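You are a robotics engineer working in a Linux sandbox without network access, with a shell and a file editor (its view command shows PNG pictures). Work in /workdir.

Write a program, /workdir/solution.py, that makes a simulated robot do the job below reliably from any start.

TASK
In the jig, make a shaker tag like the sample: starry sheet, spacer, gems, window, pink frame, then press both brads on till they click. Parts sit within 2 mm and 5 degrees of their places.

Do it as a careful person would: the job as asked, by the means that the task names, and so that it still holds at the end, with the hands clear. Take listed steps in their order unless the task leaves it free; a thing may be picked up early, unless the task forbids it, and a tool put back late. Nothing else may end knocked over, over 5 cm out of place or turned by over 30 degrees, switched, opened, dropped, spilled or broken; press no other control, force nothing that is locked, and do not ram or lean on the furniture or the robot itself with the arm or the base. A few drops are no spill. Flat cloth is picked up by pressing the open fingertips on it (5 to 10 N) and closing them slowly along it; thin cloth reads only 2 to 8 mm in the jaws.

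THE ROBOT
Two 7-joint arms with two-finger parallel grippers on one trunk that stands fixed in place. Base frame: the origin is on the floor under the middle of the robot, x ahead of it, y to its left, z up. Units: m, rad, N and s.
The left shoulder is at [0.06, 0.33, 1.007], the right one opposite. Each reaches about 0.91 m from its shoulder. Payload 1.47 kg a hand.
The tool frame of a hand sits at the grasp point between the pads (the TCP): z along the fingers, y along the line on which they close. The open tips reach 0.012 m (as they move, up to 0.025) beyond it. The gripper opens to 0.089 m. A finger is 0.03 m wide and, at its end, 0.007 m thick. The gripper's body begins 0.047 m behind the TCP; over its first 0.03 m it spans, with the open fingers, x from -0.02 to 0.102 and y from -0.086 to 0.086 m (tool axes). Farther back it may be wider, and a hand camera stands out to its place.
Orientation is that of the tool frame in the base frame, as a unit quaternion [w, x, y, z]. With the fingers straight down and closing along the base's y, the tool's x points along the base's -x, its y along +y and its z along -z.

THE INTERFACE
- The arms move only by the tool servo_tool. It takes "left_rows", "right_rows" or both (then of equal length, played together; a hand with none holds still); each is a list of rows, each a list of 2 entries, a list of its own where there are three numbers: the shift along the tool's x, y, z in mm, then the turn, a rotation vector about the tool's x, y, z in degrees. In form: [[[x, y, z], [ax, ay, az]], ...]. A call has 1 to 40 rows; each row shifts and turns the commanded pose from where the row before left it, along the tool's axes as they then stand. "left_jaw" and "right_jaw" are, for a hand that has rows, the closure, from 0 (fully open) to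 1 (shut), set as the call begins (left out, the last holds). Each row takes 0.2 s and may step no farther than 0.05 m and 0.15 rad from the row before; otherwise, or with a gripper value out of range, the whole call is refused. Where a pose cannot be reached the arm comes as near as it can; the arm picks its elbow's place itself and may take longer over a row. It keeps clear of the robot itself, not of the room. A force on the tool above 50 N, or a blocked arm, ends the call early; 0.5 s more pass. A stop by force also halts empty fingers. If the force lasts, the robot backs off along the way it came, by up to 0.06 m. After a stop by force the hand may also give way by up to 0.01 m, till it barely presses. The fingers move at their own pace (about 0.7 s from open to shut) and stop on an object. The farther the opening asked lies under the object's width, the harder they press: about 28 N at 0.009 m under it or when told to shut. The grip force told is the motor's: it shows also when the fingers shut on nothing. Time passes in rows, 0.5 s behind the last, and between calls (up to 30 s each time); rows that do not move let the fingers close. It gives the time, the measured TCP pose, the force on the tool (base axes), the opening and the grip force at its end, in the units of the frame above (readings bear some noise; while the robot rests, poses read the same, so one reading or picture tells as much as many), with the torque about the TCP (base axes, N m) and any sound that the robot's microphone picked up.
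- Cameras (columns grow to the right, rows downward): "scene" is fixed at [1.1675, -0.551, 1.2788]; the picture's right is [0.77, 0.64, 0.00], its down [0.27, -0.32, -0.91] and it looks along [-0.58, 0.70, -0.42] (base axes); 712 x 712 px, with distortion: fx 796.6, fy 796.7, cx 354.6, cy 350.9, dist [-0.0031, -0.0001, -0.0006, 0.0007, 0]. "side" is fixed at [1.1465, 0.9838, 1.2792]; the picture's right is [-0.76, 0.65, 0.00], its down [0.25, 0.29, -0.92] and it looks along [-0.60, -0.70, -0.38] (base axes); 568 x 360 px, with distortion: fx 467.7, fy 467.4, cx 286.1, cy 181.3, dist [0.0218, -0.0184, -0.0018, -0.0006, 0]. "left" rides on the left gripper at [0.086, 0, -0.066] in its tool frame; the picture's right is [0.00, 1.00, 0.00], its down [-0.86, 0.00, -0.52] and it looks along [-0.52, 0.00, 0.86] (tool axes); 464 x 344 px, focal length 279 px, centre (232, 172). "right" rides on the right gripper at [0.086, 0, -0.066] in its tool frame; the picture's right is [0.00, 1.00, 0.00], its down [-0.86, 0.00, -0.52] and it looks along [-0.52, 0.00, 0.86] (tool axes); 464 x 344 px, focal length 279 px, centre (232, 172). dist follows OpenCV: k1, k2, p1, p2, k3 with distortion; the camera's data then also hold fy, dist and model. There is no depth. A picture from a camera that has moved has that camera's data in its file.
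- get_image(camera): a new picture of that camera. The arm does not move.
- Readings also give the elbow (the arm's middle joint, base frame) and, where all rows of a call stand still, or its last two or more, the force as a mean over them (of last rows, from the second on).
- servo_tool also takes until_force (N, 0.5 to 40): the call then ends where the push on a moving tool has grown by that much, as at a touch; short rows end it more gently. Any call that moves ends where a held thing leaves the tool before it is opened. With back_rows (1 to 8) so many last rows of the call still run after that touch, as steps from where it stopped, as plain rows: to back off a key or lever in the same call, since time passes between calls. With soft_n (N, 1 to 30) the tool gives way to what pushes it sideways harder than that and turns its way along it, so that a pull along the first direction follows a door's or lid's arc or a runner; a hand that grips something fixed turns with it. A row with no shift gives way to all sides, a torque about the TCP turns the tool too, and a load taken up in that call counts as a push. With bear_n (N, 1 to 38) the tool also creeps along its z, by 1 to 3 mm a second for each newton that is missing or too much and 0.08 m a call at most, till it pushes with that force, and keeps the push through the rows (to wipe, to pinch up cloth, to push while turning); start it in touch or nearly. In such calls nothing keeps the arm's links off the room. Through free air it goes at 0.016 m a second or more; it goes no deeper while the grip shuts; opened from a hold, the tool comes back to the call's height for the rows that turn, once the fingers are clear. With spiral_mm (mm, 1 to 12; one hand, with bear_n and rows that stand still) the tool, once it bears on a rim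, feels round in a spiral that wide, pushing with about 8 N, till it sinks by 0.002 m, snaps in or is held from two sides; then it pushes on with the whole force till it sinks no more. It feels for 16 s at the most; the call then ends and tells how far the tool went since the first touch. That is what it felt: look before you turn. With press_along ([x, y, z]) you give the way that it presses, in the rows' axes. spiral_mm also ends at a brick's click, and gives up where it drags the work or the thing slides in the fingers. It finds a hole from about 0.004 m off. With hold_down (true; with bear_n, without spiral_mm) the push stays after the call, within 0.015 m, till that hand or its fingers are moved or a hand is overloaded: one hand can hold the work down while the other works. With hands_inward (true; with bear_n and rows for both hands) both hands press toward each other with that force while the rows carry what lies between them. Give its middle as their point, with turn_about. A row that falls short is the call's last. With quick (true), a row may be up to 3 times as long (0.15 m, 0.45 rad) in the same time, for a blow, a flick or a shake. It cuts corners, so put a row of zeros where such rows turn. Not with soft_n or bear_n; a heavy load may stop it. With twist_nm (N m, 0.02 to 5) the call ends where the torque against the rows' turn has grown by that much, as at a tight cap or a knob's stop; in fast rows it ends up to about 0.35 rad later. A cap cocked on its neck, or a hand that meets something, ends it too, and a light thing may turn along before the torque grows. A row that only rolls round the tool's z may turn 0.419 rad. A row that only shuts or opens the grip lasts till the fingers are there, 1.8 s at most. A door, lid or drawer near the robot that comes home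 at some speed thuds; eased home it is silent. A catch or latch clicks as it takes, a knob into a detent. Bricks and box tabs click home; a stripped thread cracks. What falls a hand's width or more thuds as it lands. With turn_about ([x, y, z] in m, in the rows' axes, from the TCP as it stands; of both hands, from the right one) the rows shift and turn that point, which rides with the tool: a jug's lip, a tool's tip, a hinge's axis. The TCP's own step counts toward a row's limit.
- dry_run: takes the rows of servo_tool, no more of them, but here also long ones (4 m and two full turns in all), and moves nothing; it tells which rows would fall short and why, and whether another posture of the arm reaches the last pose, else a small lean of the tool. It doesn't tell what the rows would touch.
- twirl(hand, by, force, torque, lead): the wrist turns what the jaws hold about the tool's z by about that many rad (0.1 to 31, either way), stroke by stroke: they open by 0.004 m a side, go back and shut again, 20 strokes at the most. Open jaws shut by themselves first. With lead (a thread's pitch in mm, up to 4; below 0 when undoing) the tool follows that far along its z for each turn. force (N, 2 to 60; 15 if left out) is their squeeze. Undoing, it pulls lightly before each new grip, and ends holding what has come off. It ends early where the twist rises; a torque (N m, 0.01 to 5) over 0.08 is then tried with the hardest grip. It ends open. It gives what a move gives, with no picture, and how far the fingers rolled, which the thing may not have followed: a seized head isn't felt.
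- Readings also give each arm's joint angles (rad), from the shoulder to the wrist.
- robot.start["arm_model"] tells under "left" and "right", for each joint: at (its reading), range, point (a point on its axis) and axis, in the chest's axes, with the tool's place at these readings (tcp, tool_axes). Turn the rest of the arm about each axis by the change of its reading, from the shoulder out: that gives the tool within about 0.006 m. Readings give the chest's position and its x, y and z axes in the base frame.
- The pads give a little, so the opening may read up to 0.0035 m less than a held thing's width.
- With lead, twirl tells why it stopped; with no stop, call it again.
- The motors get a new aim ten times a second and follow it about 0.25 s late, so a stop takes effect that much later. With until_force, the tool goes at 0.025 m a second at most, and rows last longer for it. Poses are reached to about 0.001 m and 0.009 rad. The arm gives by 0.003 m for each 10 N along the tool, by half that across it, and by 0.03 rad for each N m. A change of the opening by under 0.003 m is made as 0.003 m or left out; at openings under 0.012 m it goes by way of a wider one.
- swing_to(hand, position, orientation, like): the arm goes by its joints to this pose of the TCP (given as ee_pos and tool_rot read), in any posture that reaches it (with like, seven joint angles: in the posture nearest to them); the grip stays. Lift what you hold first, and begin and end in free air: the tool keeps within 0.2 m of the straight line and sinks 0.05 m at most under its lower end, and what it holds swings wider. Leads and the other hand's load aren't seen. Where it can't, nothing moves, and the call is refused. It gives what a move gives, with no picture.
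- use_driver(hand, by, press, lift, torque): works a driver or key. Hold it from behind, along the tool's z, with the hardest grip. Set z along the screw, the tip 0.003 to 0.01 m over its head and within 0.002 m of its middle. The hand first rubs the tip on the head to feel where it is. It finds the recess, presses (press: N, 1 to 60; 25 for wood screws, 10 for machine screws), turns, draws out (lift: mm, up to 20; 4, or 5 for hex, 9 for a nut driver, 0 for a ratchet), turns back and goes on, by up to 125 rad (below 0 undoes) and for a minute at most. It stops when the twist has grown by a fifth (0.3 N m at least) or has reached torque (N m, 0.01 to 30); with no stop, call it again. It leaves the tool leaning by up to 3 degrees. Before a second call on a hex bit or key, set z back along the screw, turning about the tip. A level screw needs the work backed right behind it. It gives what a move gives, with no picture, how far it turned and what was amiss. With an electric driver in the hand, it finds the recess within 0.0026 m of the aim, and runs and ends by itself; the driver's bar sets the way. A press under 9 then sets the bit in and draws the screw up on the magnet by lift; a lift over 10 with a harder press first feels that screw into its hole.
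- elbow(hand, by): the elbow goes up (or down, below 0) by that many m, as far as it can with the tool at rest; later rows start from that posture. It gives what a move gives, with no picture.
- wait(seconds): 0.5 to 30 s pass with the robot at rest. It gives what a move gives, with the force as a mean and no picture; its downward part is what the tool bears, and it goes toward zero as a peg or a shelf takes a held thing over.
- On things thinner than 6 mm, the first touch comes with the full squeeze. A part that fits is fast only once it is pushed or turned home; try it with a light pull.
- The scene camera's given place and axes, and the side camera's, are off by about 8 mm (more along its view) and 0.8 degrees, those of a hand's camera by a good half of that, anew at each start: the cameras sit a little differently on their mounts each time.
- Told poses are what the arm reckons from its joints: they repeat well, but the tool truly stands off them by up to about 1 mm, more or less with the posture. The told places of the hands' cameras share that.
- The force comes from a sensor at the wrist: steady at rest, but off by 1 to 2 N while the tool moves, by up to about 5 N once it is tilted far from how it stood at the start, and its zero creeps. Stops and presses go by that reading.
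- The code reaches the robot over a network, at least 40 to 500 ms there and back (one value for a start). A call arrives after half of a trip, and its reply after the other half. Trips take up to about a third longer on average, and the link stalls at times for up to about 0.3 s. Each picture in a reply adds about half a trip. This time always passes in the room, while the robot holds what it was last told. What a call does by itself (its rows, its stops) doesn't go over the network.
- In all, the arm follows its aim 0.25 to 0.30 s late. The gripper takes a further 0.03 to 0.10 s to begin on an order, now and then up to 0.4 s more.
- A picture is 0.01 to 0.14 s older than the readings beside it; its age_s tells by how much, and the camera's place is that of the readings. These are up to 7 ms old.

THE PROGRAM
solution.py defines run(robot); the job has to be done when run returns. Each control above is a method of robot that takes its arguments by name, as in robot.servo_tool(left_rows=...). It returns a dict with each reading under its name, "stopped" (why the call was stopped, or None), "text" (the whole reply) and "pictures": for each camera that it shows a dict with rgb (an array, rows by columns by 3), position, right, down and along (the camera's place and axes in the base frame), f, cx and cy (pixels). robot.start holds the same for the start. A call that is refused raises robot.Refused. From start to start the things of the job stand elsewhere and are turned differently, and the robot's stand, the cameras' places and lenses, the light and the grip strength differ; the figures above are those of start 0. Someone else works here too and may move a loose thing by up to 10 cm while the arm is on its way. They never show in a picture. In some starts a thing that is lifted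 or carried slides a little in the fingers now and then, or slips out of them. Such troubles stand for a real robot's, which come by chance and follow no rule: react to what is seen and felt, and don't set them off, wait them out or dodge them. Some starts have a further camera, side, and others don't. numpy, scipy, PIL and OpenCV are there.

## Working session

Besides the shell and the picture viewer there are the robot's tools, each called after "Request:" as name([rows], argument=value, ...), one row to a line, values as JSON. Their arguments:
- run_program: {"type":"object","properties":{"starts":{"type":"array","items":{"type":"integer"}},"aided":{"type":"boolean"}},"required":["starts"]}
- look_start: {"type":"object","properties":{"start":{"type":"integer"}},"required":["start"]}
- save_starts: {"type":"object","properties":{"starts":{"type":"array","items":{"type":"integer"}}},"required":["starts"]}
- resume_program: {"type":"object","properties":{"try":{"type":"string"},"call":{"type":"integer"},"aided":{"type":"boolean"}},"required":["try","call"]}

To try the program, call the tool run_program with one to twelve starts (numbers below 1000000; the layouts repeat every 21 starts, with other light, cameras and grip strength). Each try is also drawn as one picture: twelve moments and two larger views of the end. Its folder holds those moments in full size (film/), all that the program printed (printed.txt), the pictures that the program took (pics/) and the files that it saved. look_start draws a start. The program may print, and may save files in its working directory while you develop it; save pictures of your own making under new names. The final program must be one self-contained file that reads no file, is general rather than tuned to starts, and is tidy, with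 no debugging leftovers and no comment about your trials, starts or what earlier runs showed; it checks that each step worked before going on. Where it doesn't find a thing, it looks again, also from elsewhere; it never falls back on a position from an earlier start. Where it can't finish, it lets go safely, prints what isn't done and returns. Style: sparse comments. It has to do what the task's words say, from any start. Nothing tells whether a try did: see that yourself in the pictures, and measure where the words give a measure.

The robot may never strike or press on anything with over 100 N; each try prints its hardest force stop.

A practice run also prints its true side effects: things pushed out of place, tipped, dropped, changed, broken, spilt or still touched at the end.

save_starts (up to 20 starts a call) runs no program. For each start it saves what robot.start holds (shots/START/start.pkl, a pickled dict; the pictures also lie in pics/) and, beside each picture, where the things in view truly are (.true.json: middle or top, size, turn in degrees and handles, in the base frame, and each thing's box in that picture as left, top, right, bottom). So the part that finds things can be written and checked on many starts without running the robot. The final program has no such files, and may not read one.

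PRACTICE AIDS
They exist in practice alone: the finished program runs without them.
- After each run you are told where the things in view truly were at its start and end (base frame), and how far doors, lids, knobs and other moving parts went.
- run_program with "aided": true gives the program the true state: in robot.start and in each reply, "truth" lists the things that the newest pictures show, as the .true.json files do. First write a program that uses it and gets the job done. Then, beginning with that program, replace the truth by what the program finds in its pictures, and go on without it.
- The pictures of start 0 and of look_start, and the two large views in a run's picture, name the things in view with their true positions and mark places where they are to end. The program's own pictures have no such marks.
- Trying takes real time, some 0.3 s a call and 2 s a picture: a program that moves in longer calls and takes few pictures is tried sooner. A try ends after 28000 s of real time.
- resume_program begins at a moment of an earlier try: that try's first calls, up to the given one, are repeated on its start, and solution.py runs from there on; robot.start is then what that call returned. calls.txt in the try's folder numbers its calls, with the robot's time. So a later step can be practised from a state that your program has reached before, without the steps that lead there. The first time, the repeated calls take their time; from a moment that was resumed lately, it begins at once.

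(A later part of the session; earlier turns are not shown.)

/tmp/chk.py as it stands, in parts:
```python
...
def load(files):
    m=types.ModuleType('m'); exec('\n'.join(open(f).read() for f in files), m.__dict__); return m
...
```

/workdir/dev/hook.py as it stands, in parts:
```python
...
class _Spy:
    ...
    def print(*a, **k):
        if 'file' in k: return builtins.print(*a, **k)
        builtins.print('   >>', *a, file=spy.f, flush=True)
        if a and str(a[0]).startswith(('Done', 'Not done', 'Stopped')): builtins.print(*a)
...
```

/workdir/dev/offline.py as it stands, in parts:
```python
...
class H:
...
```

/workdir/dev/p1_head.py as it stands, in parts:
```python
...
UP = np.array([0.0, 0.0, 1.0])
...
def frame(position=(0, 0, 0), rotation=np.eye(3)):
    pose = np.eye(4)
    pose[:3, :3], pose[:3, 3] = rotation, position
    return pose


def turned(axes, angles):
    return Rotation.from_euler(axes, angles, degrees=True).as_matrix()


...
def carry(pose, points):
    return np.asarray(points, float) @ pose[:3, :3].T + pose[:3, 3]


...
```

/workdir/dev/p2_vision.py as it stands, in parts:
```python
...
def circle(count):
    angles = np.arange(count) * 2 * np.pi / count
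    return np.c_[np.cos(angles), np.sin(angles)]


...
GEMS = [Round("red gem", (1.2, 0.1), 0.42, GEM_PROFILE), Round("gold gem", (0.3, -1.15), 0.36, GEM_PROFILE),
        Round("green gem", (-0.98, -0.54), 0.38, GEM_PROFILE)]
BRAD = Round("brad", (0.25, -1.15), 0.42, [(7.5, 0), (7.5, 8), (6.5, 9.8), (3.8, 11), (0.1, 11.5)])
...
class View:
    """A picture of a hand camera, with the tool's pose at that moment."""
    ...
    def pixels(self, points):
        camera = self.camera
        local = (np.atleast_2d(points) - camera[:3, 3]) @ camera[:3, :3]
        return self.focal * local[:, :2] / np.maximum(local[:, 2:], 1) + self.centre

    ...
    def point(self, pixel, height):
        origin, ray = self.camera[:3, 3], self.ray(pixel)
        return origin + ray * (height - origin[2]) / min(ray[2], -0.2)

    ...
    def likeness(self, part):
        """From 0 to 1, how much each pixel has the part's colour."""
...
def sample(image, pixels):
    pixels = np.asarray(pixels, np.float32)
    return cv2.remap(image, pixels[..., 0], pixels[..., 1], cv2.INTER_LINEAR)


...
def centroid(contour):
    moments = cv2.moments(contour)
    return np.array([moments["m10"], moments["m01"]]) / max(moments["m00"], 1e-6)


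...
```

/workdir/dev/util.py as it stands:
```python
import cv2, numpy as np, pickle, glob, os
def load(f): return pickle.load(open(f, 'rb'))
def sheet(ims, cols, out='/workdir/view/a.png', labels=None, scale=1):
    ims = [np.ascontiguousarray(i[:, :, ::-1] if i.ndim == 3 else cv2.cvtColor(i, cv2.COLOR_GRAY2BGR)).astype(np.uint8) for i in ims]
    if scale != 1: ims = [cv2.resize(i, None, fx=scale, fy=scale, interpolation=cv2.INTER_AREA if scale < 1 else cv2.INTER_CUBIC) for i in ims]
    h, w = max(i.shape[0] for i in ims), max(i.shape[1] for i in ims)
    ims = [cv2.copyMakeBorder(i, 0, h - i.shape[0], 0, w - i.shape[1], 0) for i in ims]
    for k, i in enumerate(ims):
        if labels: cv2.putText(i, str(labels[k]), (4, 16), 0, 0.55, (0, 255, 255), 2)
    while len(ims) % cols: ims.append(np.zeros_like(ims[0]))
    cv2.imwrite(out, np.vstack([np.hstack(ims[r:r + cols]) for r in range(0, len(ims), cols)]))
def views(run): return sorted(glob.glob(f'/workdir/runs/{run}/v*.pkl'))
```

```bash
cd /workdir; sed -n 330,640p dev/p4_job.py
```

```text
            options += [(first + second + max(slope(put @ np.linalg.inv(take) @ pose), 25), hand, take, put)
                        for (first, take), (second, put) in itertools.product(takes, puts)]
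        if not options:
            raise Stuck(f"the {part.name} lies toppled out of reach")
        _, hand, take, put = min(options, key=lambda option: option[0])
        print("TURN", hand.side, round(slope(pose)), "to", round(slope(put @ np.linalg.inv(take) @ pose)), "leans", round(180 - slope(take)), round(180 - slope(put)), middle, pose[:3, 2], put[:3, 3])  # dbg
        self.go(hand, take, part.gape)
        hand.descend(take)
        hand.grip(part.pinch)
        self.picked_at = hand.at
        if abs(hand.opening - part.width) < 3 and hand.squeeze > 5:
            self.go(hand, put)
            hand.descend(put)
            middle = carry(put @ np.linalg.inv(take), middle)
        else:
            print("NIP FAILED")  # dbg
            self.avoid(hand.at, part)
        self.places[part] = frame(middle - part.middle)
        for opening in (hand.opening + 3.5, part.gape):
            hand.grip(opening)
        self.lift(hand)

    def avoid(self, tool, part):
        """Remembers where the fingers were when a grip failed."""
        self.obstacles[len(self.obstacles)] = carry(
            tool, [(0, side * (part.gape / 2 + 4), finger_length(part.gape)) for side in (-1, 1)])

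    def shove(self, plan, side):
        """Drags a layer sideways with the shut fingertips, to make room for the fingers."""
        hand, pose = plan.hand, plan.pose
        spot = frame(carry(pose, (0, 20 * side, 0)), turned("z", heading(pose)))
        tool = spot @ fingertips(np.zeros(3), max(180 - slope(plan.grasp), 20), 0)
        print("SHOVE", side)  # dbg
        self.go(hand, shifted(tool, 25 * UP), 0)
        if not hand.move(shifted(tool, -12 * UP), step=1.2, until_force=3):
            hand.bear(4, play=8, sideways=-22 * side)
        self.lift(hand)

    # Putting in place

    def review(self, hand, part, hold, lifted=True):
        """Measures anew how the part sits in the fingers."""
        view = hand.look()
        if not hand.holds(part):
            raise Slipped
        before = view.tool @ hold
        if isinstance(part, Layer):
            pose, support = max((fit(view, part, before, (5, 2, 3, 3, 8, 3), reach) for reach in (2, 6)),
                                key=lambda result: result[1])
        else:
            pose, support = pinpoint(view, part, before, 6 if lifted else 12)
            was, now = (distance(each, view.camera) for each in (before, pose))
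            if lifted and was - now > 1.5:  # it looks nearer because it slid down
                pose = shifted(pose, (was / now - 1) * (pose[:3, 3] + part.shoulder - view.camera[:3, 3]))
        print("hold change", difference(before, pose), round(support, 2))  # dbg
        measured = np.linalg.inv(view.tool) @ pose
        return (measured if support > 0.28 and abs(measured[1, 3]) < 2 else hold), view

    def bring(self, hand, part, hold, pose, **options):
        """Moves the held part to the pose."""
        hand.move(pose @ np.linalg.inv(hold), **options)
        if not hand.holds(part):
            raise Slipped

    def measure_tag(self, hand, view):
        expected = shifted(hand.back, self.height * UP)
        pose, support = fit(view, self.top, expected, (2, 2, 0.15, 0.03, 0.03, 1), 3)
        print("register", difference(expected, pose), round(support, 2))  # dbg
        if support > 0.25:
            hand.back = frame(np.r_[pose[:2, 3], hand.back[2, 3]], turned("z", heading(pose)))

    def compare(self, hand, part, hold):
        """Measures the tag and the held part in one picture."""
        hold, view = self.review(hand, part, hold)
        view.hide(carry(view.tool @ hold, part.points))
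        self.measure_tag(hand, view)
        return hold

    def approach(self, hand, part, hold, seat):
        """Carries the part over its seat, with a pause beside the jig from where the tag is in sight."""
        tool = self.above(hand.back @ seat @ np.linalg.inv(hold), part.width, CLEAR + 5)
        ahead, side = (hand.back @ seat)[:3, :2].T
        side = side * np.sign(side @ (hand.at - tool)[:3, 3]) * (48 + part.width / 2)
        stops = [shifted(tool, np.r_[(hand.back - tool)[:2, 3], 0] + side - behind * ahead)
                 for behind in range(15, 100, 10)]
        self.bring(hand, part, hold, next(filter(hand.reaches, stops), stops[-1]) @ hold)
        hold = self.compare(hand, part, hold)
        tool = self.above(hand.back @ seat @ np.linalg.inv(hold), part.width, CLEAR + 5)
        self.bring(hand, part, hold, tool @ hold)
        return self.review(hand, part, hold)[0]

    def align(self, hand, part, hold, pose):
        for _ in range(4):
            self.bring(hand, part, hold, pose, step=8)
            hold, _ = self.review(hand, part, hold)
            error = difference(pose, hand.at @ hold)
            print("align", error)  # dbg
            if np.linalg.norm(error[:2]) + abs(error[5]) * isinstance(part, Layer) < 0.7 and abs(error[2]) < 1.2:
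                break
        return hold

    def thread(self, hand, part, hold, seat):
        """Lowers a layer or brad over the posts, feeling around if it lands on their tips."""
        target, foot = hand.back @ seat, part.thickness if isinstance(part, Layer) else 0
        tips = shifted(target, (hand.back[2, 3] + POST + foot - target[2, 3]) * UP)
        clicks = hand.clicks
        for offset in FEELERS:
            aside = np.r_[offset, 0]
            hold = self.align(hand, part, hold, shifted(tips, aside + 3.5 * UP))
            self.bring(hand, part, hold, shifted(tips, aside - 8 * UP), step=0.6, until_force=2.5)
            depth = tips[2, 3] - (hand.at @ hold)[2, 3]
            print("depth", offset, round(depth, 1))  # dbg
            if depth > 2.0 or hand.clicks > clicks:
                break
            if part is BRAD and depth < -1.3:
                hold = np.linalg.inv(hand.at) @ shifted(hand.at @ hold, depth * UP)
            hand.rise(5, step=3)
        else:
            raise Stuck(f"the {part.name} would not go over the posts")
        for force in (4, 6):
            if isinstance(part, Layer) and tip_height(hand.at, part.width) > target[2, 3] - foot + 2.5:
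                hand.rise(target[2, 3] - 1 - (hand.at @ hold)[2, 3], step=1, until_force=force)
        print("down", difference(target, hand.at @ hold))  # dbg

    def sink(self, hand, part, hold, seat):
        """Lowers a gem into its well until the fingertips touch the spacer."""
        seat = shifted(seat, (-CREEP, 0, 0))
        for _ in range(5):
            tool = self.above(hand.back @ seat @ np.linalg.inv(hold), part.width, self.height + 2.5)
            self.bring(hand, part, hold, tool @ hold, step=5)
            hand.rise(-5, step=0.7, until_force=2.5)
            hold = self.compare(hand, part, hold)
            print("down", difference(hand.back @ seat, hand.at @ hold))  # dbg
            if distance(hand.back @ seat, hand.at @ hold) < 0.6:
                break
            hand.rise(2.5)

    def deliver(self, part, plan, hold):
        hand = plan.hand
        hold, _ = self.review(hand, part, hold)
        hold = self.approach(hand, part, hold, plan.seat)
        (self.sink if part in GEMS else self.thread)(hand, part, hold, plan.seat)
        for play in (1.2, 7):
            hand.grip(part.width + play)
        self.lift(hand, CLEAR + 10)

    def offset(self, hand, part, seat):
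        """How far the part lies off its seat, or None if it is not seen there."""
        for turn in (0 if part in GEMS else None, 20, -20):
            view = hand.look() if turn is None else self.look_at(carry(hand.back, seat), 150, turn, hand=hand)
            if part in GEMS:
                self.measure_tag(hand, view)
            target = hand.back @ frame(seat)
            if isinstance(part, Layer):
                pose, support = fit(view, part, target, (5, 5, 5, 3, 3, 3), 3)
                seen = support > 0.45
            else:
                pose, support = pinpoint(view, part, shifted(target, (part is BRAD) * UP), 5)
                seen = support > 0.22 and looks_like(view, part, pose)
            error = difference(target, pose)
            print("RESULT", part.name, error, round(support, 2), seen)  # dbg
            if seen and np.linalg.norm(error[:2]) < (4.5 if part in GEMS else 2.5) \
                    and abs(error[2]) < 2.5 and slope(pose) < 2.5:
                return error[:3] * (1, 1, 0)
        return None

    def drag(self, hand, gem, seat, offset):
        """Drags a gem toward the middle of its well with an edge of the shut fingertips."""
        tool = hand.back @ fingertips(seat + offset + gem.thickness * UP, 35, 0)
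        self.go(hand, shifted(tool, 20 * UP), 0)
        hand.move(shifted(tool, 4 * UP), step=5)
        if not hand.move(shifted(tool, -3 * UP), step=0.7, until_force=2.5):
            print("NUDGE", gem.name, offset, hand.at[:3, 3] - tool[:3, 3])  # dbg
            pressed = shifted(hand.at, -1.5 * UP)
            hand.move(pressed, step=0.4)
            hand.move(shifted(pressed, hand.back[:3, :3] @ ((YIELD, 0, 0) - offset)), step=0.4)
        hand.rise(6, step=2)

    def centre(self, placed):
        """Goes over the gems until all lie centred at once, since work on one can jog the others."""
        for allowed in (0.8, 0.8, 0.9, 1.0, 1.1, 1.2, 1.4, 1.6, 1.8, 2.0):
            centred = True
            for hand, gem, seat in placed:
                offset = self.offset(hand, gem, seat)
                if offset is None:
                    raise Stuck(f"the {gem.name} is no longer in its well")
                if np.linalg.norm(offset) > allowed:
                    self.drag(hand, gem, seat, offset)
                    centred = False
            if centred:
                self.undone.remove("centring of the gems")
                return

    def install(self, part, seat):
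        """Fetches a part and puts it on its seat; gives the hand that did it."""
        for attempt in range(11):
            if attempt:
                self.disturbed.add(part)
            try:
                plan = self.locate(part, seat)
            except Toppled as found:
                self.turn_over(part, *found.args)
                continue
            if isinstance(part, Round) and part not in self.disturbed:
                self.homes.append(plan.pose[:3, 3])
            hand, clicks = plan.hand, plan.hand.clicks
            print("PUT", part.name, hand.side, desc(plan.pose), "lean", round(180 - slope(plan.grasp)))  # dbg
            try:
                hold = self.pick(part, plan)
            except Slipped:
                hold = None
            if hold is None:
                print("PICK FAILED")  # dbg
                hand.grip(part.gape)
                if isinstance(part, Layer) and attempt % 2:
                    self.shove(plan, -1 if attempt % 4 == 1 else 1)
                continue
            self.vacated.append(plan.pose)
            try:
                self.deliver(part, plan, hold)
            except Slipped:
                print("SLIPPED")  # dbg
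                self.places[part] = frame(np.r_[hand.at[:2, 3], plan.pose[2, 3]], turned("z", heading(hand.at)))
                hand.grip(part.gape)
                self.lift(hand, CLEAR + 10)
                if distance(hand.at @ hold, hand.back @ plan.seat) > 20:
                    continue
            self.places[part] = hand.back @ plan.seat
            if self.offset(hand, part, seat) is not None:
                del self.places[part]
                if isinstance(part, Layer):
                    self.top, self.height = part, seat[2]
                else:
                    self.settled.append(carry(hand.back, seat) + 6 * UP)
                if part is BRAD and hand.clicks == clicks:
                    self.press(seat)
                self.undone.remove(part.name)
                return hand
        raise Stuck(f"the {part.name} could not be put in its place")

    def press(self, seat):
        """Pushes on a brad's head with the shut fingertips until it clicks."""
        options = []
        for hand in self.calibrated():
            head = carry(hand.back, np.add(seat, (0, 0, BRAD.thickness + 1.5)))
            for lean in (0, *range(14, 56, 2)):
                # Under load a leaning hand rolls upright, so it needs reach to spare.
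                tool, rolled = (frame(head, turned("z", hand.bearing(head)))
                                @ fingertips(np.array([-0.5 if lean else -FINGER_HALF_WIDTH, 0, 0]), each, 0)
                                for each in (lean, max(lean - 7, 0)))
                if all(hand.reaches(shifted(rolled, up * UP)) for up in (-45, 25)):
                    options.append((lean + np.linalg.norm(head - hand.shoulder) / 100, hand, tool))
        _, hand, tool = min(options, key=lambda option: option[0])
        print("PRESS", hand.side, round(180 - slope(tool)))  # dbg
        for _ in range(3):
            clicks = hand.clicks
            self.go(hand, shifted(tool, 20 * UP), 0)
            hand.move(shifted(tool, 5 * UP), step=5)
            hand.look()
            hand.move(shifted(tool, -5 * UP), step=1, until_force=3)
            print("touch", hand.at[2, 3] - tool[2, 3])  # dbg
            for force in (15, 25, 32, 38):
                if hand.clicks == clicks:
                    hand.bear(force)
                    print("bear", force, hand.at[:3, 3] - tool[:3, 3])  # dbg
            hand.bear(2)
            hand.rise(25, step=8)
            if hand.clicks > clicks:
                return
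        raise Stuck("a brad did not click")

    def do(self):
        for hand in self.hands:
            self.park(hand)
        gems = self.read_sample(self.find_jig())
        for part in (STARRY, SPACER, WINDOW, FRAME):
            for pose in self.last_seen(part)[:1]:
                self.obstacles[part] = carry(pose, part.points)
        for part in (STARRY, SPACER, WINDOW, FRAME):
            self.install(part, (0, 0, self.height + part.thickness))
            if part is SPACER:
                seats = [(x, 0, STARRY.thickness) for x in (WELL_X, 0, -WELL_X)]
                self.centre([(self.install(gem, seat), gem, seat) for gem, seat in zip(gems, seats)])
        for x in (HOLE_X, -HOLE_X):
            self.install(BRAD, (x, 0, self.height))

    def let_go(self):
        hand = self.active
        if hand and hand.squeeze > 5 and hand.opening > 5:
            self.go(hand, self.picked_at)
            hand.move(self.picked_at, step=1.5, until_force=3)
            hand.grip(hand.opening + 10)
        self.stand_down()


def run(robot):
    job = Job(robot)
    try:
        job.do()
    except (Stuck, robot.Refused) as trouble:
        print(f"Stopped: {trouble}.")
    job.let_go()
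    if job.undone:
        print(f"Not done: {', '.join(job.undone)}.")
    else:
        print("Done: the tag is assembled and both brads clicked.")
```

```bash
cd /workdir; cat dev/drop.py dev/bdrop.sh dev/hook.py dev/tl.sh dev/pg.py dev/lg.sh; ls runs | tail -12; cat dev/g4.py | head -50
```

```text
import random as _rn
_bring = Job.bring
LEGS = [0]
_dropped = collections.Counter()
def _drop_bring(self, hand, part, hold, pose, **options):
    seed = int(1e4 * abs(hand.robot.start['right_ee_pos'][0])) + int(np.sum(hand.robot.start['pictures']['scene']['rgb'][::50, ::50]))
    rn = _rn.Random(seed + len(self.undone))
    key = len(self.undone)
    leg, f = rn.choice(LEGS), rn.uniform(0.1, 1.0)
    if WHICH(part, _rn.Random(seed), key) and _dropped[key] == leg:
        goal = pose @ np.linalg.inv(hold)
        mid = nudged(hand.at, f * difference(hand.at, goal)); mid[:3, 3] = hand.at[:3, 3] + f * (goal - hand.at)[:3, 3]
        hand.move(mid); hand.grip(part.width + 3); hand.grip(part.pinch)
        print('DROPPED', part.name, leg, round(f, 2), desc(hand.at @ hold))
        _dropped[key] += 1
        raise Slipped
    _dropped[key] += 1
    _bring(self, hand, part, hold, pose, **options)
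Job.bring = _drop_bring
#!/bin/bash
cd /workdir/dev; (cat p1_head.py p2_vision.py p3_hand.py p4_job.py drop.py; echo "WHICH = lambda part, rn, key: $1"; cat hook.py) > ../solution.py


import pickle as _pk, time as _tm
class _Spy:
    def __init__(s, robot):
        s._r, s.start, s.Refused = robot, robot.start, robot.Refused
        s.f = open('log.txt', 'w'); s.n = 0; s.pics = []
    def __getattr__(s, name):
        def call(**kw):
            s.n += 1
            try:
                r = getattr(s._r, name)(**kw)
            except s.Refused as e:
                print(s.n, name, 'REFUSED', e, file=s.f, flush=True); raise
            if name == 'get_image':
                p = dict(r['pictures'][kw['camera']]); p.update(side=kw['camera'], truth=r.get('truth'), opening=s.last[kw['camera'] + '_opening'] if kw['camera'] in ('left', 'right') else 0)
                _pk.dump(p, open(f'v{s.n:03d}.pkl', 'wb'))
                print(s.n, 'IMG', kw['camera'], *[l for l in r['text'].split('\n') if l.startswith('heard')], file=s.f, flush=True)
                return r
            s.last = r
            if name in ('dry_run',): return r
            side = kw.get('hand') or ('left' if 'left_rows' in kw else 'right' if 'right_rows' in kw else None)
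            extra = [l[:170].replace('the force on the tool changed by as much as was asked; the commanded pose now lies on the row', 'FORCE|').split('|')[0] for l in r['text'].split('\n') if not l.startswith(('left_', 'right_', 'chest', 'time_s', 'head')) and 'joints allow' not in l]
            if side or extra:
                side = side or 'left'
                o = {k: v for k, v in kw.items() if not k.endswith('_rows') and k not in ('hand', 'position', 'orientation', 'like')}
                o = {k.replace(side + '_', ''): (round(v, 2) if isinstance(v, float) else v) for k, v in o.items()}
                print(s.n, name[:5], side[0], 't%.0f' % r['time_s'], ' '.join('%.1f' % (1000 * v) for v in r[side + '_ee_pos']), 'F', r[side + '_contact_force'], 'o%.1f' % (1000 * r[side + '_opening']), 'g%.0f' % r[side + '_grip_force'], 'q', ' '.join('%.1f' % v for v in r[side + '_joint angles']), o or '', *extra, file=s.f, flush=True)
            return r
        return call
_run = run
def run(robot):
    global print
    spy = _Spy(robot)
    import builtins
    def print(*a, **k):
        if 'file' in k: return builtins.print(*a, **k)
        builtins.print('   >>', *a, file=spy.f, flush=True)
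        if a and str(a[0]).startswith(('Done', 'Not done', 'Stopped')): builtins.print(*a)
    np.set_printoptions(precision=2, suppress=True, linewidth=200)
    _run(spy)
#!/bin/bash
for d in /workdir/runs/$1*; do echo "== $d"; awk '{ if ($1 ~ /^[0-9]+$/) n=$1; if ($0 ~ /DROPPED|TURN|NIP F|PICK F|leant|Stopped|Done|posture|underside|passed its/) {$1=""; printf "%s%s\n", n, $0} }' $d/log.txt | sed -E 's/ +/ /g; s/\[ /[/g; s/([0-9]\.[0-9]{2})[0-9]+/\1/g' | cut -c1-${W:-95} | awk '/posture/{p=$3" "$4; next} /underside/{p=p" u"$3" "$4; next} {print $0, (/TURN/? "<" p ">" : ""); p=""}'; done
import sys, glob, cv2, numpy as np
d = glob.glob('/workdir/runs/' + sys.argv[1])[0]
ims = []
for n in sys.argv[2:]:
    f = glob.glob(f'{d}/pics/{int(n):03d}_*.png')[0]
    im = cv2.imread(f); cv2.putText(im, f.split('/')[-1], (5, 18), 0, 0.6, (0, 255, 255), 2); ims.append(im)
while len(ims) % 3: ims.append(0 * ims[0])
cv2.imwrite('/workdir/view/a.png', np.vstack([np.hstack(ims[i:i + 3]) for i in range(0, len(ims), 3)]))
#!/bin/bash
# lg.sh run from to : condensed log between call numbers
awk -v a=${2:-0} -v b=${3:-99999} '{ if ($1 ~ /^[0-9]+$/) n=$1; if (n>=a && n<=b) print }' /workdir/runs/$1/log.txt | sed -E 's/np\.float64//g; s/array//g; s/ q [-0-9. ]+/ /; s/head pan[^]]*]//; s/ +/ /g; s/stopped in row/row/; s/\((left|right) hand\)//' | cut -c1-${W:-170}
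029_start60
029_start61
030_start58
030_start60
031_start58
032_start58
033_start58
034_start52
035_start34
035_start35
035_start36
035_start37
from reg import *
T={38:((740,-30),(739,-31),[(774,-32),(739,-31),(706,-29)]),39:((690,121),(689,120),[(722,122),(689,121),(654,121)]),
40:((639,20),(639,20),[(674,19),(640,20),(606,19)]),41:((689,171),(689,170),[(723,171),(689,170),(655,171)]),
42:((690,121),(689,120),[(724,121),(690,120),(656,120)]),43:((640,70),(639,70),[(673,71),(640,70),(606,70)]),
44:((739,170),(739,170),[(773,170),(738,170),(704,169)]),45:((689,70),(689,70),[(724,70),(689,70),(655,70)]),
46:((689,70),(689,70),[(724,70),(690,70),(655,69)]),47:((690,170),(689,170),[(723,170),(690,171),(656,169)]),
48:((639,-31),(639,-31),[(673,-31),(640,-31),(606,-32)]),49:((739,71),(739,71),[(774,70),(740,70),(705,71)])}
rows=[]
for s,(sp,mid,gs) in T.items():
    R={}
    for l in open(f'/workdir/runs/024_start{s}/log.txt'):
        if '>> RESULT' in l and 'gem' in l: R[l.split()[2]]=nums(l)[:2]
    for name,g,x in zip(('red','gold','green'),gs,(34,0,-34)):
        rows.append(np.r_[s,R[name],np.subtract(g,sp)-(x,0),np.subtract(g,mid)-(x,0)])
A=np.array(rows); print(A)
for k in (3,5):
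    e=A[:,k:k+2]-A[:,1:3]; print(e.mean(0),e.std(0))
print(A.mean(0),A.std(0))
```

```bash
cd /workdir; d=$(ls -d runs/035_start36*); ls $d; grep -n -E "DROP|TURN|PUT|SLIPPED|Stopped|spot green" $d/log.txt | cut -c1-150 | tail -30
```

```text
calls.txt
film
film.png
log.txt
pics
printed.txt
solution.py
v006.pkl
v012.pkl
v015.pkl
v018.pkl
v021.pkl
v024.pkl
v027.pkl
v033.pkl
v036.pkl
v039.pkl
v042.pkl
v045.pkl
v051.pkl
v054.pkl
v057.pkl
v065.pkl
v068.pkl
v071.pkl
v074.pkl
v077.pkl
v080.pkl
v083.pkl
v090.pkl
v093.pkl
v101.pkl
v104.pkl
v107.pkl
v110.pkl
v118.pkl
v121.pkl
v124.pkl
v131.pkl
v134.pkl
v142.pkl
v145.pkl
v148.pkl
v156.pkl
v159.pkl
v162.pkl
v165.pkl
v172.pkl
v175.pkl
v178.pkl
v181.pkl
v185.pkl
v190.pkl
v196.pkl
v199.pkl
v202.pkl
v209.pkl
v212.pkl
v220.pkl
v223.pkl
v237.pkl
v240.pkl
v243.pkl
v250.pkl
v253.pkl
v256.pkl
v259.pkl
v263.pkl
v268.pkl
v273.pkl
v278.pkl
v283.pkl
v290.pkl
v293.pkl
v296.pkl
v303.pkl
v306.pkl
v314.pkl
v317.pkl
v320.pkl
v323.pkl
v329.pkl
v335.pkl
v338.pkl
v344.pkl
v350.pkl
v353.pkl
v359.pkl
v365.pkl
v368.pkl
v374.pkl
v380.pkl
v383.pkl
v389.pkl
v395.pkl
v401.pkl
v407.pkl
v410.pkl
v413.pkl
v419.pkl
v425.pkl
v431.pkl
v437.pkl
410:   >> SLIPPED
413:   >> spot green gem []
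414:   >> spot green gem [(array([664.2 , 263.97, 763.4 ]), 0.5)]
417:   >> spot green gem []
420:   >> spot green gem []
423:   >> spot green gem []
426:   >> spot green gem []
432:   >> spot green gem []
438:   >> spot green gem [(array([673.48, 274.92, 763.4 ]), 0.46)]
441:   >> spot green gem []
447:   >> spot green gem []
453:   >> spot green gem []
456:   >> spot green gem []
462:   >> spot green gem []
468:   >> spot green gem [(array([675.33, 275.09, 763.4 ]), 0.38)]
471:   >> spot green gem []
477:   >> spot green gem []
483:   >> spot green gem []
486:   >> spot green gem []
492:   >> spot green gem []
498:   >> spot green gem []
504:   >> spot green gem []
510:   >> spot green gem [(array([673.18, 268.27, 763.4 ]), 0.44)]
513:   >> spot green gem []
516:   >> spot green gem []
522:   >> spot green gem []
528:   >> spot green gem []
534:   >> spot green gem []
540:   >> spot green gem []
541:   >> Stopped: the green gem was not found within reach.
```

```bash
cd /workdir; dev/lg.sh 035_start36 315 352 | cut -c1-140; cat dev/offline.py | head -50; ls runs/035_start36/pics | tail -32 | head -14
```

```text
315 servo l t553 638.6 235.9 903.6 F [0.2, 1.9, 0.2] o88.9 g0 {'jaw': 0.0}
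317 IMG left
 >> spot green gem []
318 servo l t558 643.9 217.6 963.5 F [0.4, 1.7, 0.4] o88.9 g0 {'jaw': 0.0}
320 IMG left
 >> spot green gem []
321 servo l t562 646.1 267.8 999.7 F [-0.2, 1.3, 0.4] o88.9 g0 {'jaw': 0.0}
323 IMG left
 >> spot green gem []
324 servo l t566 646.4 268.2 999.7 F [0.2, 1.6, 0.1] o88.9 g0 
325 swing l t569 521.2 520.1 980.2 F [-0.1, 1.1, 0.3] o88.9 g0 
326 swing r t572 637.6 -147.9 1003.9 F [0.3, -0.4, 0.1] o88.9 g0 
327 servo r t574 637.6 -145.5 1004.1 F [0.5, -0.6, 0.1] o88.9 g0 {'jaw': 0.0}
329 IMG right
 >> spot green gem []
330 servo r t578 637.6 -145.6 1004.1 F [0.3, -0.6, 0.1] o88.9 g0 
331 swing r t580 519.6 -522.2 979.8 F [0.4, -0.1, 0.1] o88.9 g0 
332 swing l t582 645.0 73.1 999.4 F [-0.1, 1.1, 0.5] o88.9 g0 
333 servo l t583 646.3 74.8 999.2 F [0.5, 1.1, 0.3] o88.9 g0 {'jaw': 0.0}
335 IMG left
 >> spot green gem [(([673.48, 274.92, 763.4 ]), 0.46)]
336 servo l t589 620.3 278.8 829.3 F [0.7, 0.2, 0.7] o30.8 g0 {'jaw': 0.66}
338 IMG left
 >> spot green gem []
339 servo l t594 619.7 279.4 889.4 F [0.3, 0.1, 0.7] o30.8 g0 
340 swing l t596 520.4 520.9 980.4 F [0.2, 0.9, 1.0] o30.8 g0 
341 swing r t598 636.8 -300.3 1003.4 F [0.4, -0.6, 0.2] o88.9 g0 
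342 servo r t599 637.8 -302.3 1005.0 F [0.3, -0.5, 0.1] o88.9 g0 {'jaw': 0.0}
344 IMG right
 >> spot green gem []
345 servo r t603 637.8 -302.3 1004.8 F [0.3, -0.4, 0.1] o88.9 g0 
346 swing r t605 521.5 -519.8 980.3 F [0.6, -0.1, -0.1] o88.9 g0 
347 swing l t607 646.2 423.6 998.7 F [0.1, 1.3, 0.3] o30.8 g0 
348 servo l t608 645.9 425.3 1000.3 F [-0.2, 1.8, -0.1] o88.9 g0 {'jaw': 0.0}
350 IMG left
 >> spot green gem []
351 servo l t614 524.5 269.6 1000.1 F [0.1, 1.3, 0.5] o88.9 g0 {'jaw': 0.0}
import sys; sys.path.insert(0, '/workdir/dev')
from util import *
exec(''.join(open(f'/workdir/dev/{n}.py').read() for n in ('p1_head', 'p2_vision')))
np.set_printoptions(precision=2, suppress=True, linewidth=220)
class H:
    def __init__(s): s.mount, s.white = CAMERA_MOUNT, None
def desc(p): return np.r_[p[:3, 3], Rotation.from_matrix(p[:3, :3]).as_euler('xyz', degrees=True)]
def overlay(view, items, k=2):
    im = cv2.resize(view.rgb, None, fx=k, fy=k, interpolation=cv2.INTER_CUBIC).clip(0, 255).astype(np.uint8)
    for part, pose in items:
        P, _ = part.edges(view, pose)
        for u in view.pixels(carry(pose, P)): cv2.circle(im, tuple(np.round((u + 0.5) * k - 0.5).astype(int).tolist()), 1, (0, 255, 0), -1)
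    return im
405_right.json
405_right.png
412_left.json
412_left.png
415_left.json
415_left.png
421_right.json
421_right.png
428_left.json
428_left.png
431_left.json
431_left.png
437_right.json
437_right.png
```

```bash
cd /workdir; ls runs/035_start36/pics | grep png | tr '\n' ' ' | tail -c 700; cat > dev/g5.py <<'E'
import pickle, cv2, numpy as np
ims=[pickle.load(open(f'/workdir/runs/035_start36/v{n}.pkl','rb'))['rgb'][...,::-1] for n in (306,314,317,320,335,338)]
cv2.imwrite('/workdir/view/a.png', np.vstack([np.hstack(ims[:3]),np.hstack(ims[3:])]))
E
python dev/g5.py; grep -n "cal " runs/035_start36/log.txt
```

```text
ng 215_left.png 220_left.png 225_left.png 232_left.png 235_left.png 238_left.png 246_left.png 249_left.png 258_left.png 261_left.png 276_left.png 279_left.png 283_left.png 290_left.png 293_left.png 297_left.png 300_left.png 304_left.png 309_left.png 315_left.png 320_left.png 325_left.png 333_left.png 336_left.png 339_left.png 346_left.png 350_left.png 358_left.png 361_left.png 364_left.png 367_left.png 374_right.png 380_left.png 383_left.png 390_right.png 396_left.png 399_left.png 405_right.png 412_left.png 415_left.png 421_right.png 428_left.png 431_left.png 437_right.png 443_left.png 450_right.png 456_left.png 459_left.png 462_left.png 468_right.png 475_left.png 481_right.png 487_left.png 28:   >> cal left [-2.55  3.74  0.77  0.08 -0.12  0.21] [689.26 119.75 771.31   0.    -0.     0.04] 0
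47:   >> cal right [-1.71 -3.38  5.4   0.19  0.37  0.33] [688.98 120.98 770.4    0.     0.     0.05] 0
```

View /workdir/view/a.png

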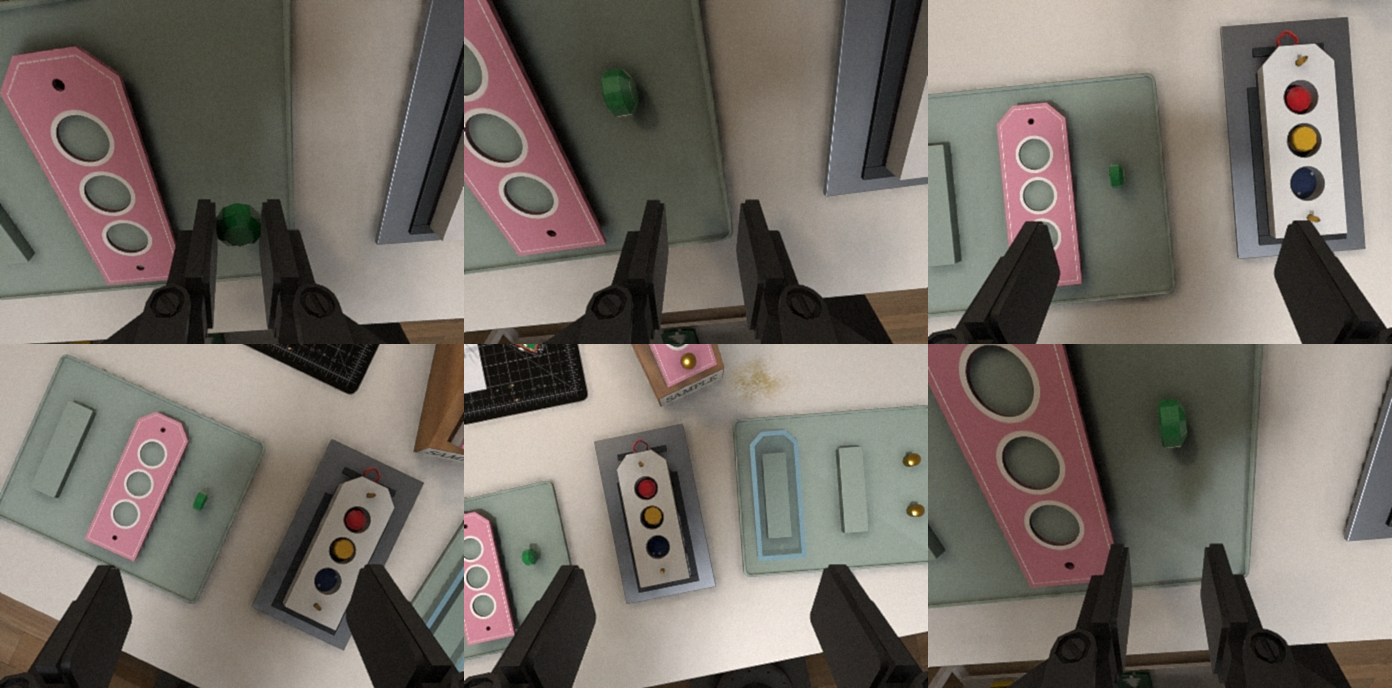

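```bash
cd /workdir/dev; cp p2_vision.py p2_vision.bak4; cp p4_job.py p4_job.bak4; cat > g6.py <<'E'
from offline import *
import pickle, glob
ON_SIDE=[turned("ZY", [yaw, 90]) for yaw in range(0, 360, 5)]
def sm(view, part, middle, rotations):
    ways, scale = circle(36), view.scale(middle)
    grid = view.pixels(middle) + scale * part.width * np.dstack(np.meshgrid(*[np.linspace(-0.9, 0.9, 121)] * 2))
    mask = (sample(view.likeness(part), grid) > 0.3).astype(np.uint8)
    blobs = cv2.findContours(cv2.morphologyEx(mask, cv2.MORPH_CLOSE, np.ones((9, 9))), cv2.RETR_EXTERNAL, cv2.CHAIN_APPROX_NONE)[0]
    columns, rows = max(blobs, key=cv2.contourArea)[:, 0].T
    models = [view.pixels(carry(frame(middle, rotation), part.points - part.middle)) for rotation in rotations]
    gaps = (grid[rows, columns] @ ways.T).max(axis=0) - (models @ ways.T).max(axis=1)
    fits, errors = np.linalg.lstsq(np.c_[ways, np.ones(len(ways))], gaps.T, rcond=None)[:2]
    return errors / len(ways) / scale ** 2, fits[2]/scale
hands={'left':H(),'right':H()}
for f in sorted(glob.glob('/workdir/runs/035_start36/v*.pkl')):
    p=pickle.load(open(f,'rb')); n=int(f[-7:-4])
    if n>20 and n<306: continue
    if n>385: break
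    view=View(hands[p['side']],p)
    for part in GEMS+[BRAD]:
        mask = cv2.morphologyEx((view.likeness(part) > 0.3).astype(np.uint8), cv2.MORPH_CLOSE, np.ones((3, 3)))
        out=[]
        for contour in cv2.findContours(mask, cv2.RETR_EXTERNAL, cv2.CHAIN_APPROX_SIMPLE)[0]:
            hull = cv2.convexHull(contour); area = cv2.contourArea(hull) + cv2.arcLength(hull, True) / 2
            g = frame(view.point(centroid(hull), 764 + 6) - 6 * UP)
            if area > 30 and 0.3 < area / (np.pi * (view.scale(g[:3, 3]) * part.width / 2) ** 2) < 2.4:
                e,c=sm(view,part,g[:3,3]+part.middle,[np.eye(3)]+ON_SIDE); b=e[1:].argmin()+1
                if e[b]<0.42*e[0] or part is GEMS[2]: out.append('(%d,%d up %.2f side %.2f size %.1f)'%(*g[:2,3],e[0],e[b],c[b]))
        if out: print(n,part.name,*out)
E
python g6.py
```

```text
6 gold gem (747,138 up 5.86 side 1.17 size -2.4)
12 green gem (666,260 up 0.01 side 2.10 size 0.1)
15 red gem (777,116 up 0.47 side 0.19 size -1.0)
15 green gem (666,260 up 0.35 side 0.64 size -0.3)
18 green gem (667,259 up 0.42 side 0.22 size -0.7)
306 green gem (631,262 up 0.42 side 0.46 size 3.3)
314 green gem (675,269 up 1.09 side 0.16 size -0.7)
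317 red gem (729,111 up 1.09 side 0.19 size 1.2) (781,117 up 1.93 side 0.52 size -2.5)
317 gold gem (695,109 up 0.53 side 0.12 size 1.3)
317 green gem (676,269 up 1.47 side 0.17 size -1.3)
320 red gem (731,115 up 0.69 side 0.11 size 1.7)
320 green gem (677,271 up 1.38 side 0.22 size -1.4)
323 red gem (729,111 up 0.75 side 0.11 size 1.3)
323 gold gem (694,110 up 0.49 side 0.15 size 1.4) (867,4 up 1.08 side 0.39 size -2.6)
323 green gem (676,268 up 1.11 side 0.33 size -1.8)
335 green gem (675,272 up 0.70 side 0.04 size -1.4)
338 green gem (676,268 up 1.58 side 0.15 size -0.8)
350 green gem (677,265 up 2.10 side 0.29 size -2.0)
353 red gem (733,112 up 1.69 side 0.54 size 0.1)
353 gold gem (699,110 up 0.38 side 0.12 size 0.8)
353 green gem (678,268 up 1.53 side 0.25 size -1.2)
365 red gem (732,119 up 1.08 side 0.12 size 0.7)
365 green gem (676,273 up 0.67 side 0.09 size -1.7)
368 green gem (676,268 up 1.71 side 0.09 size -0.6)
380 green gem (679,265 up 1.78 side 0.25 size -1.9)
383 red gem (729,109 up 1.58 side 0.55 size 0.3)
383 gold gem (695,107 up 0.43 side 0.13 size 0.6)
383 green gem (677,268 up 0.89 side 0.38 size -1.7)
```

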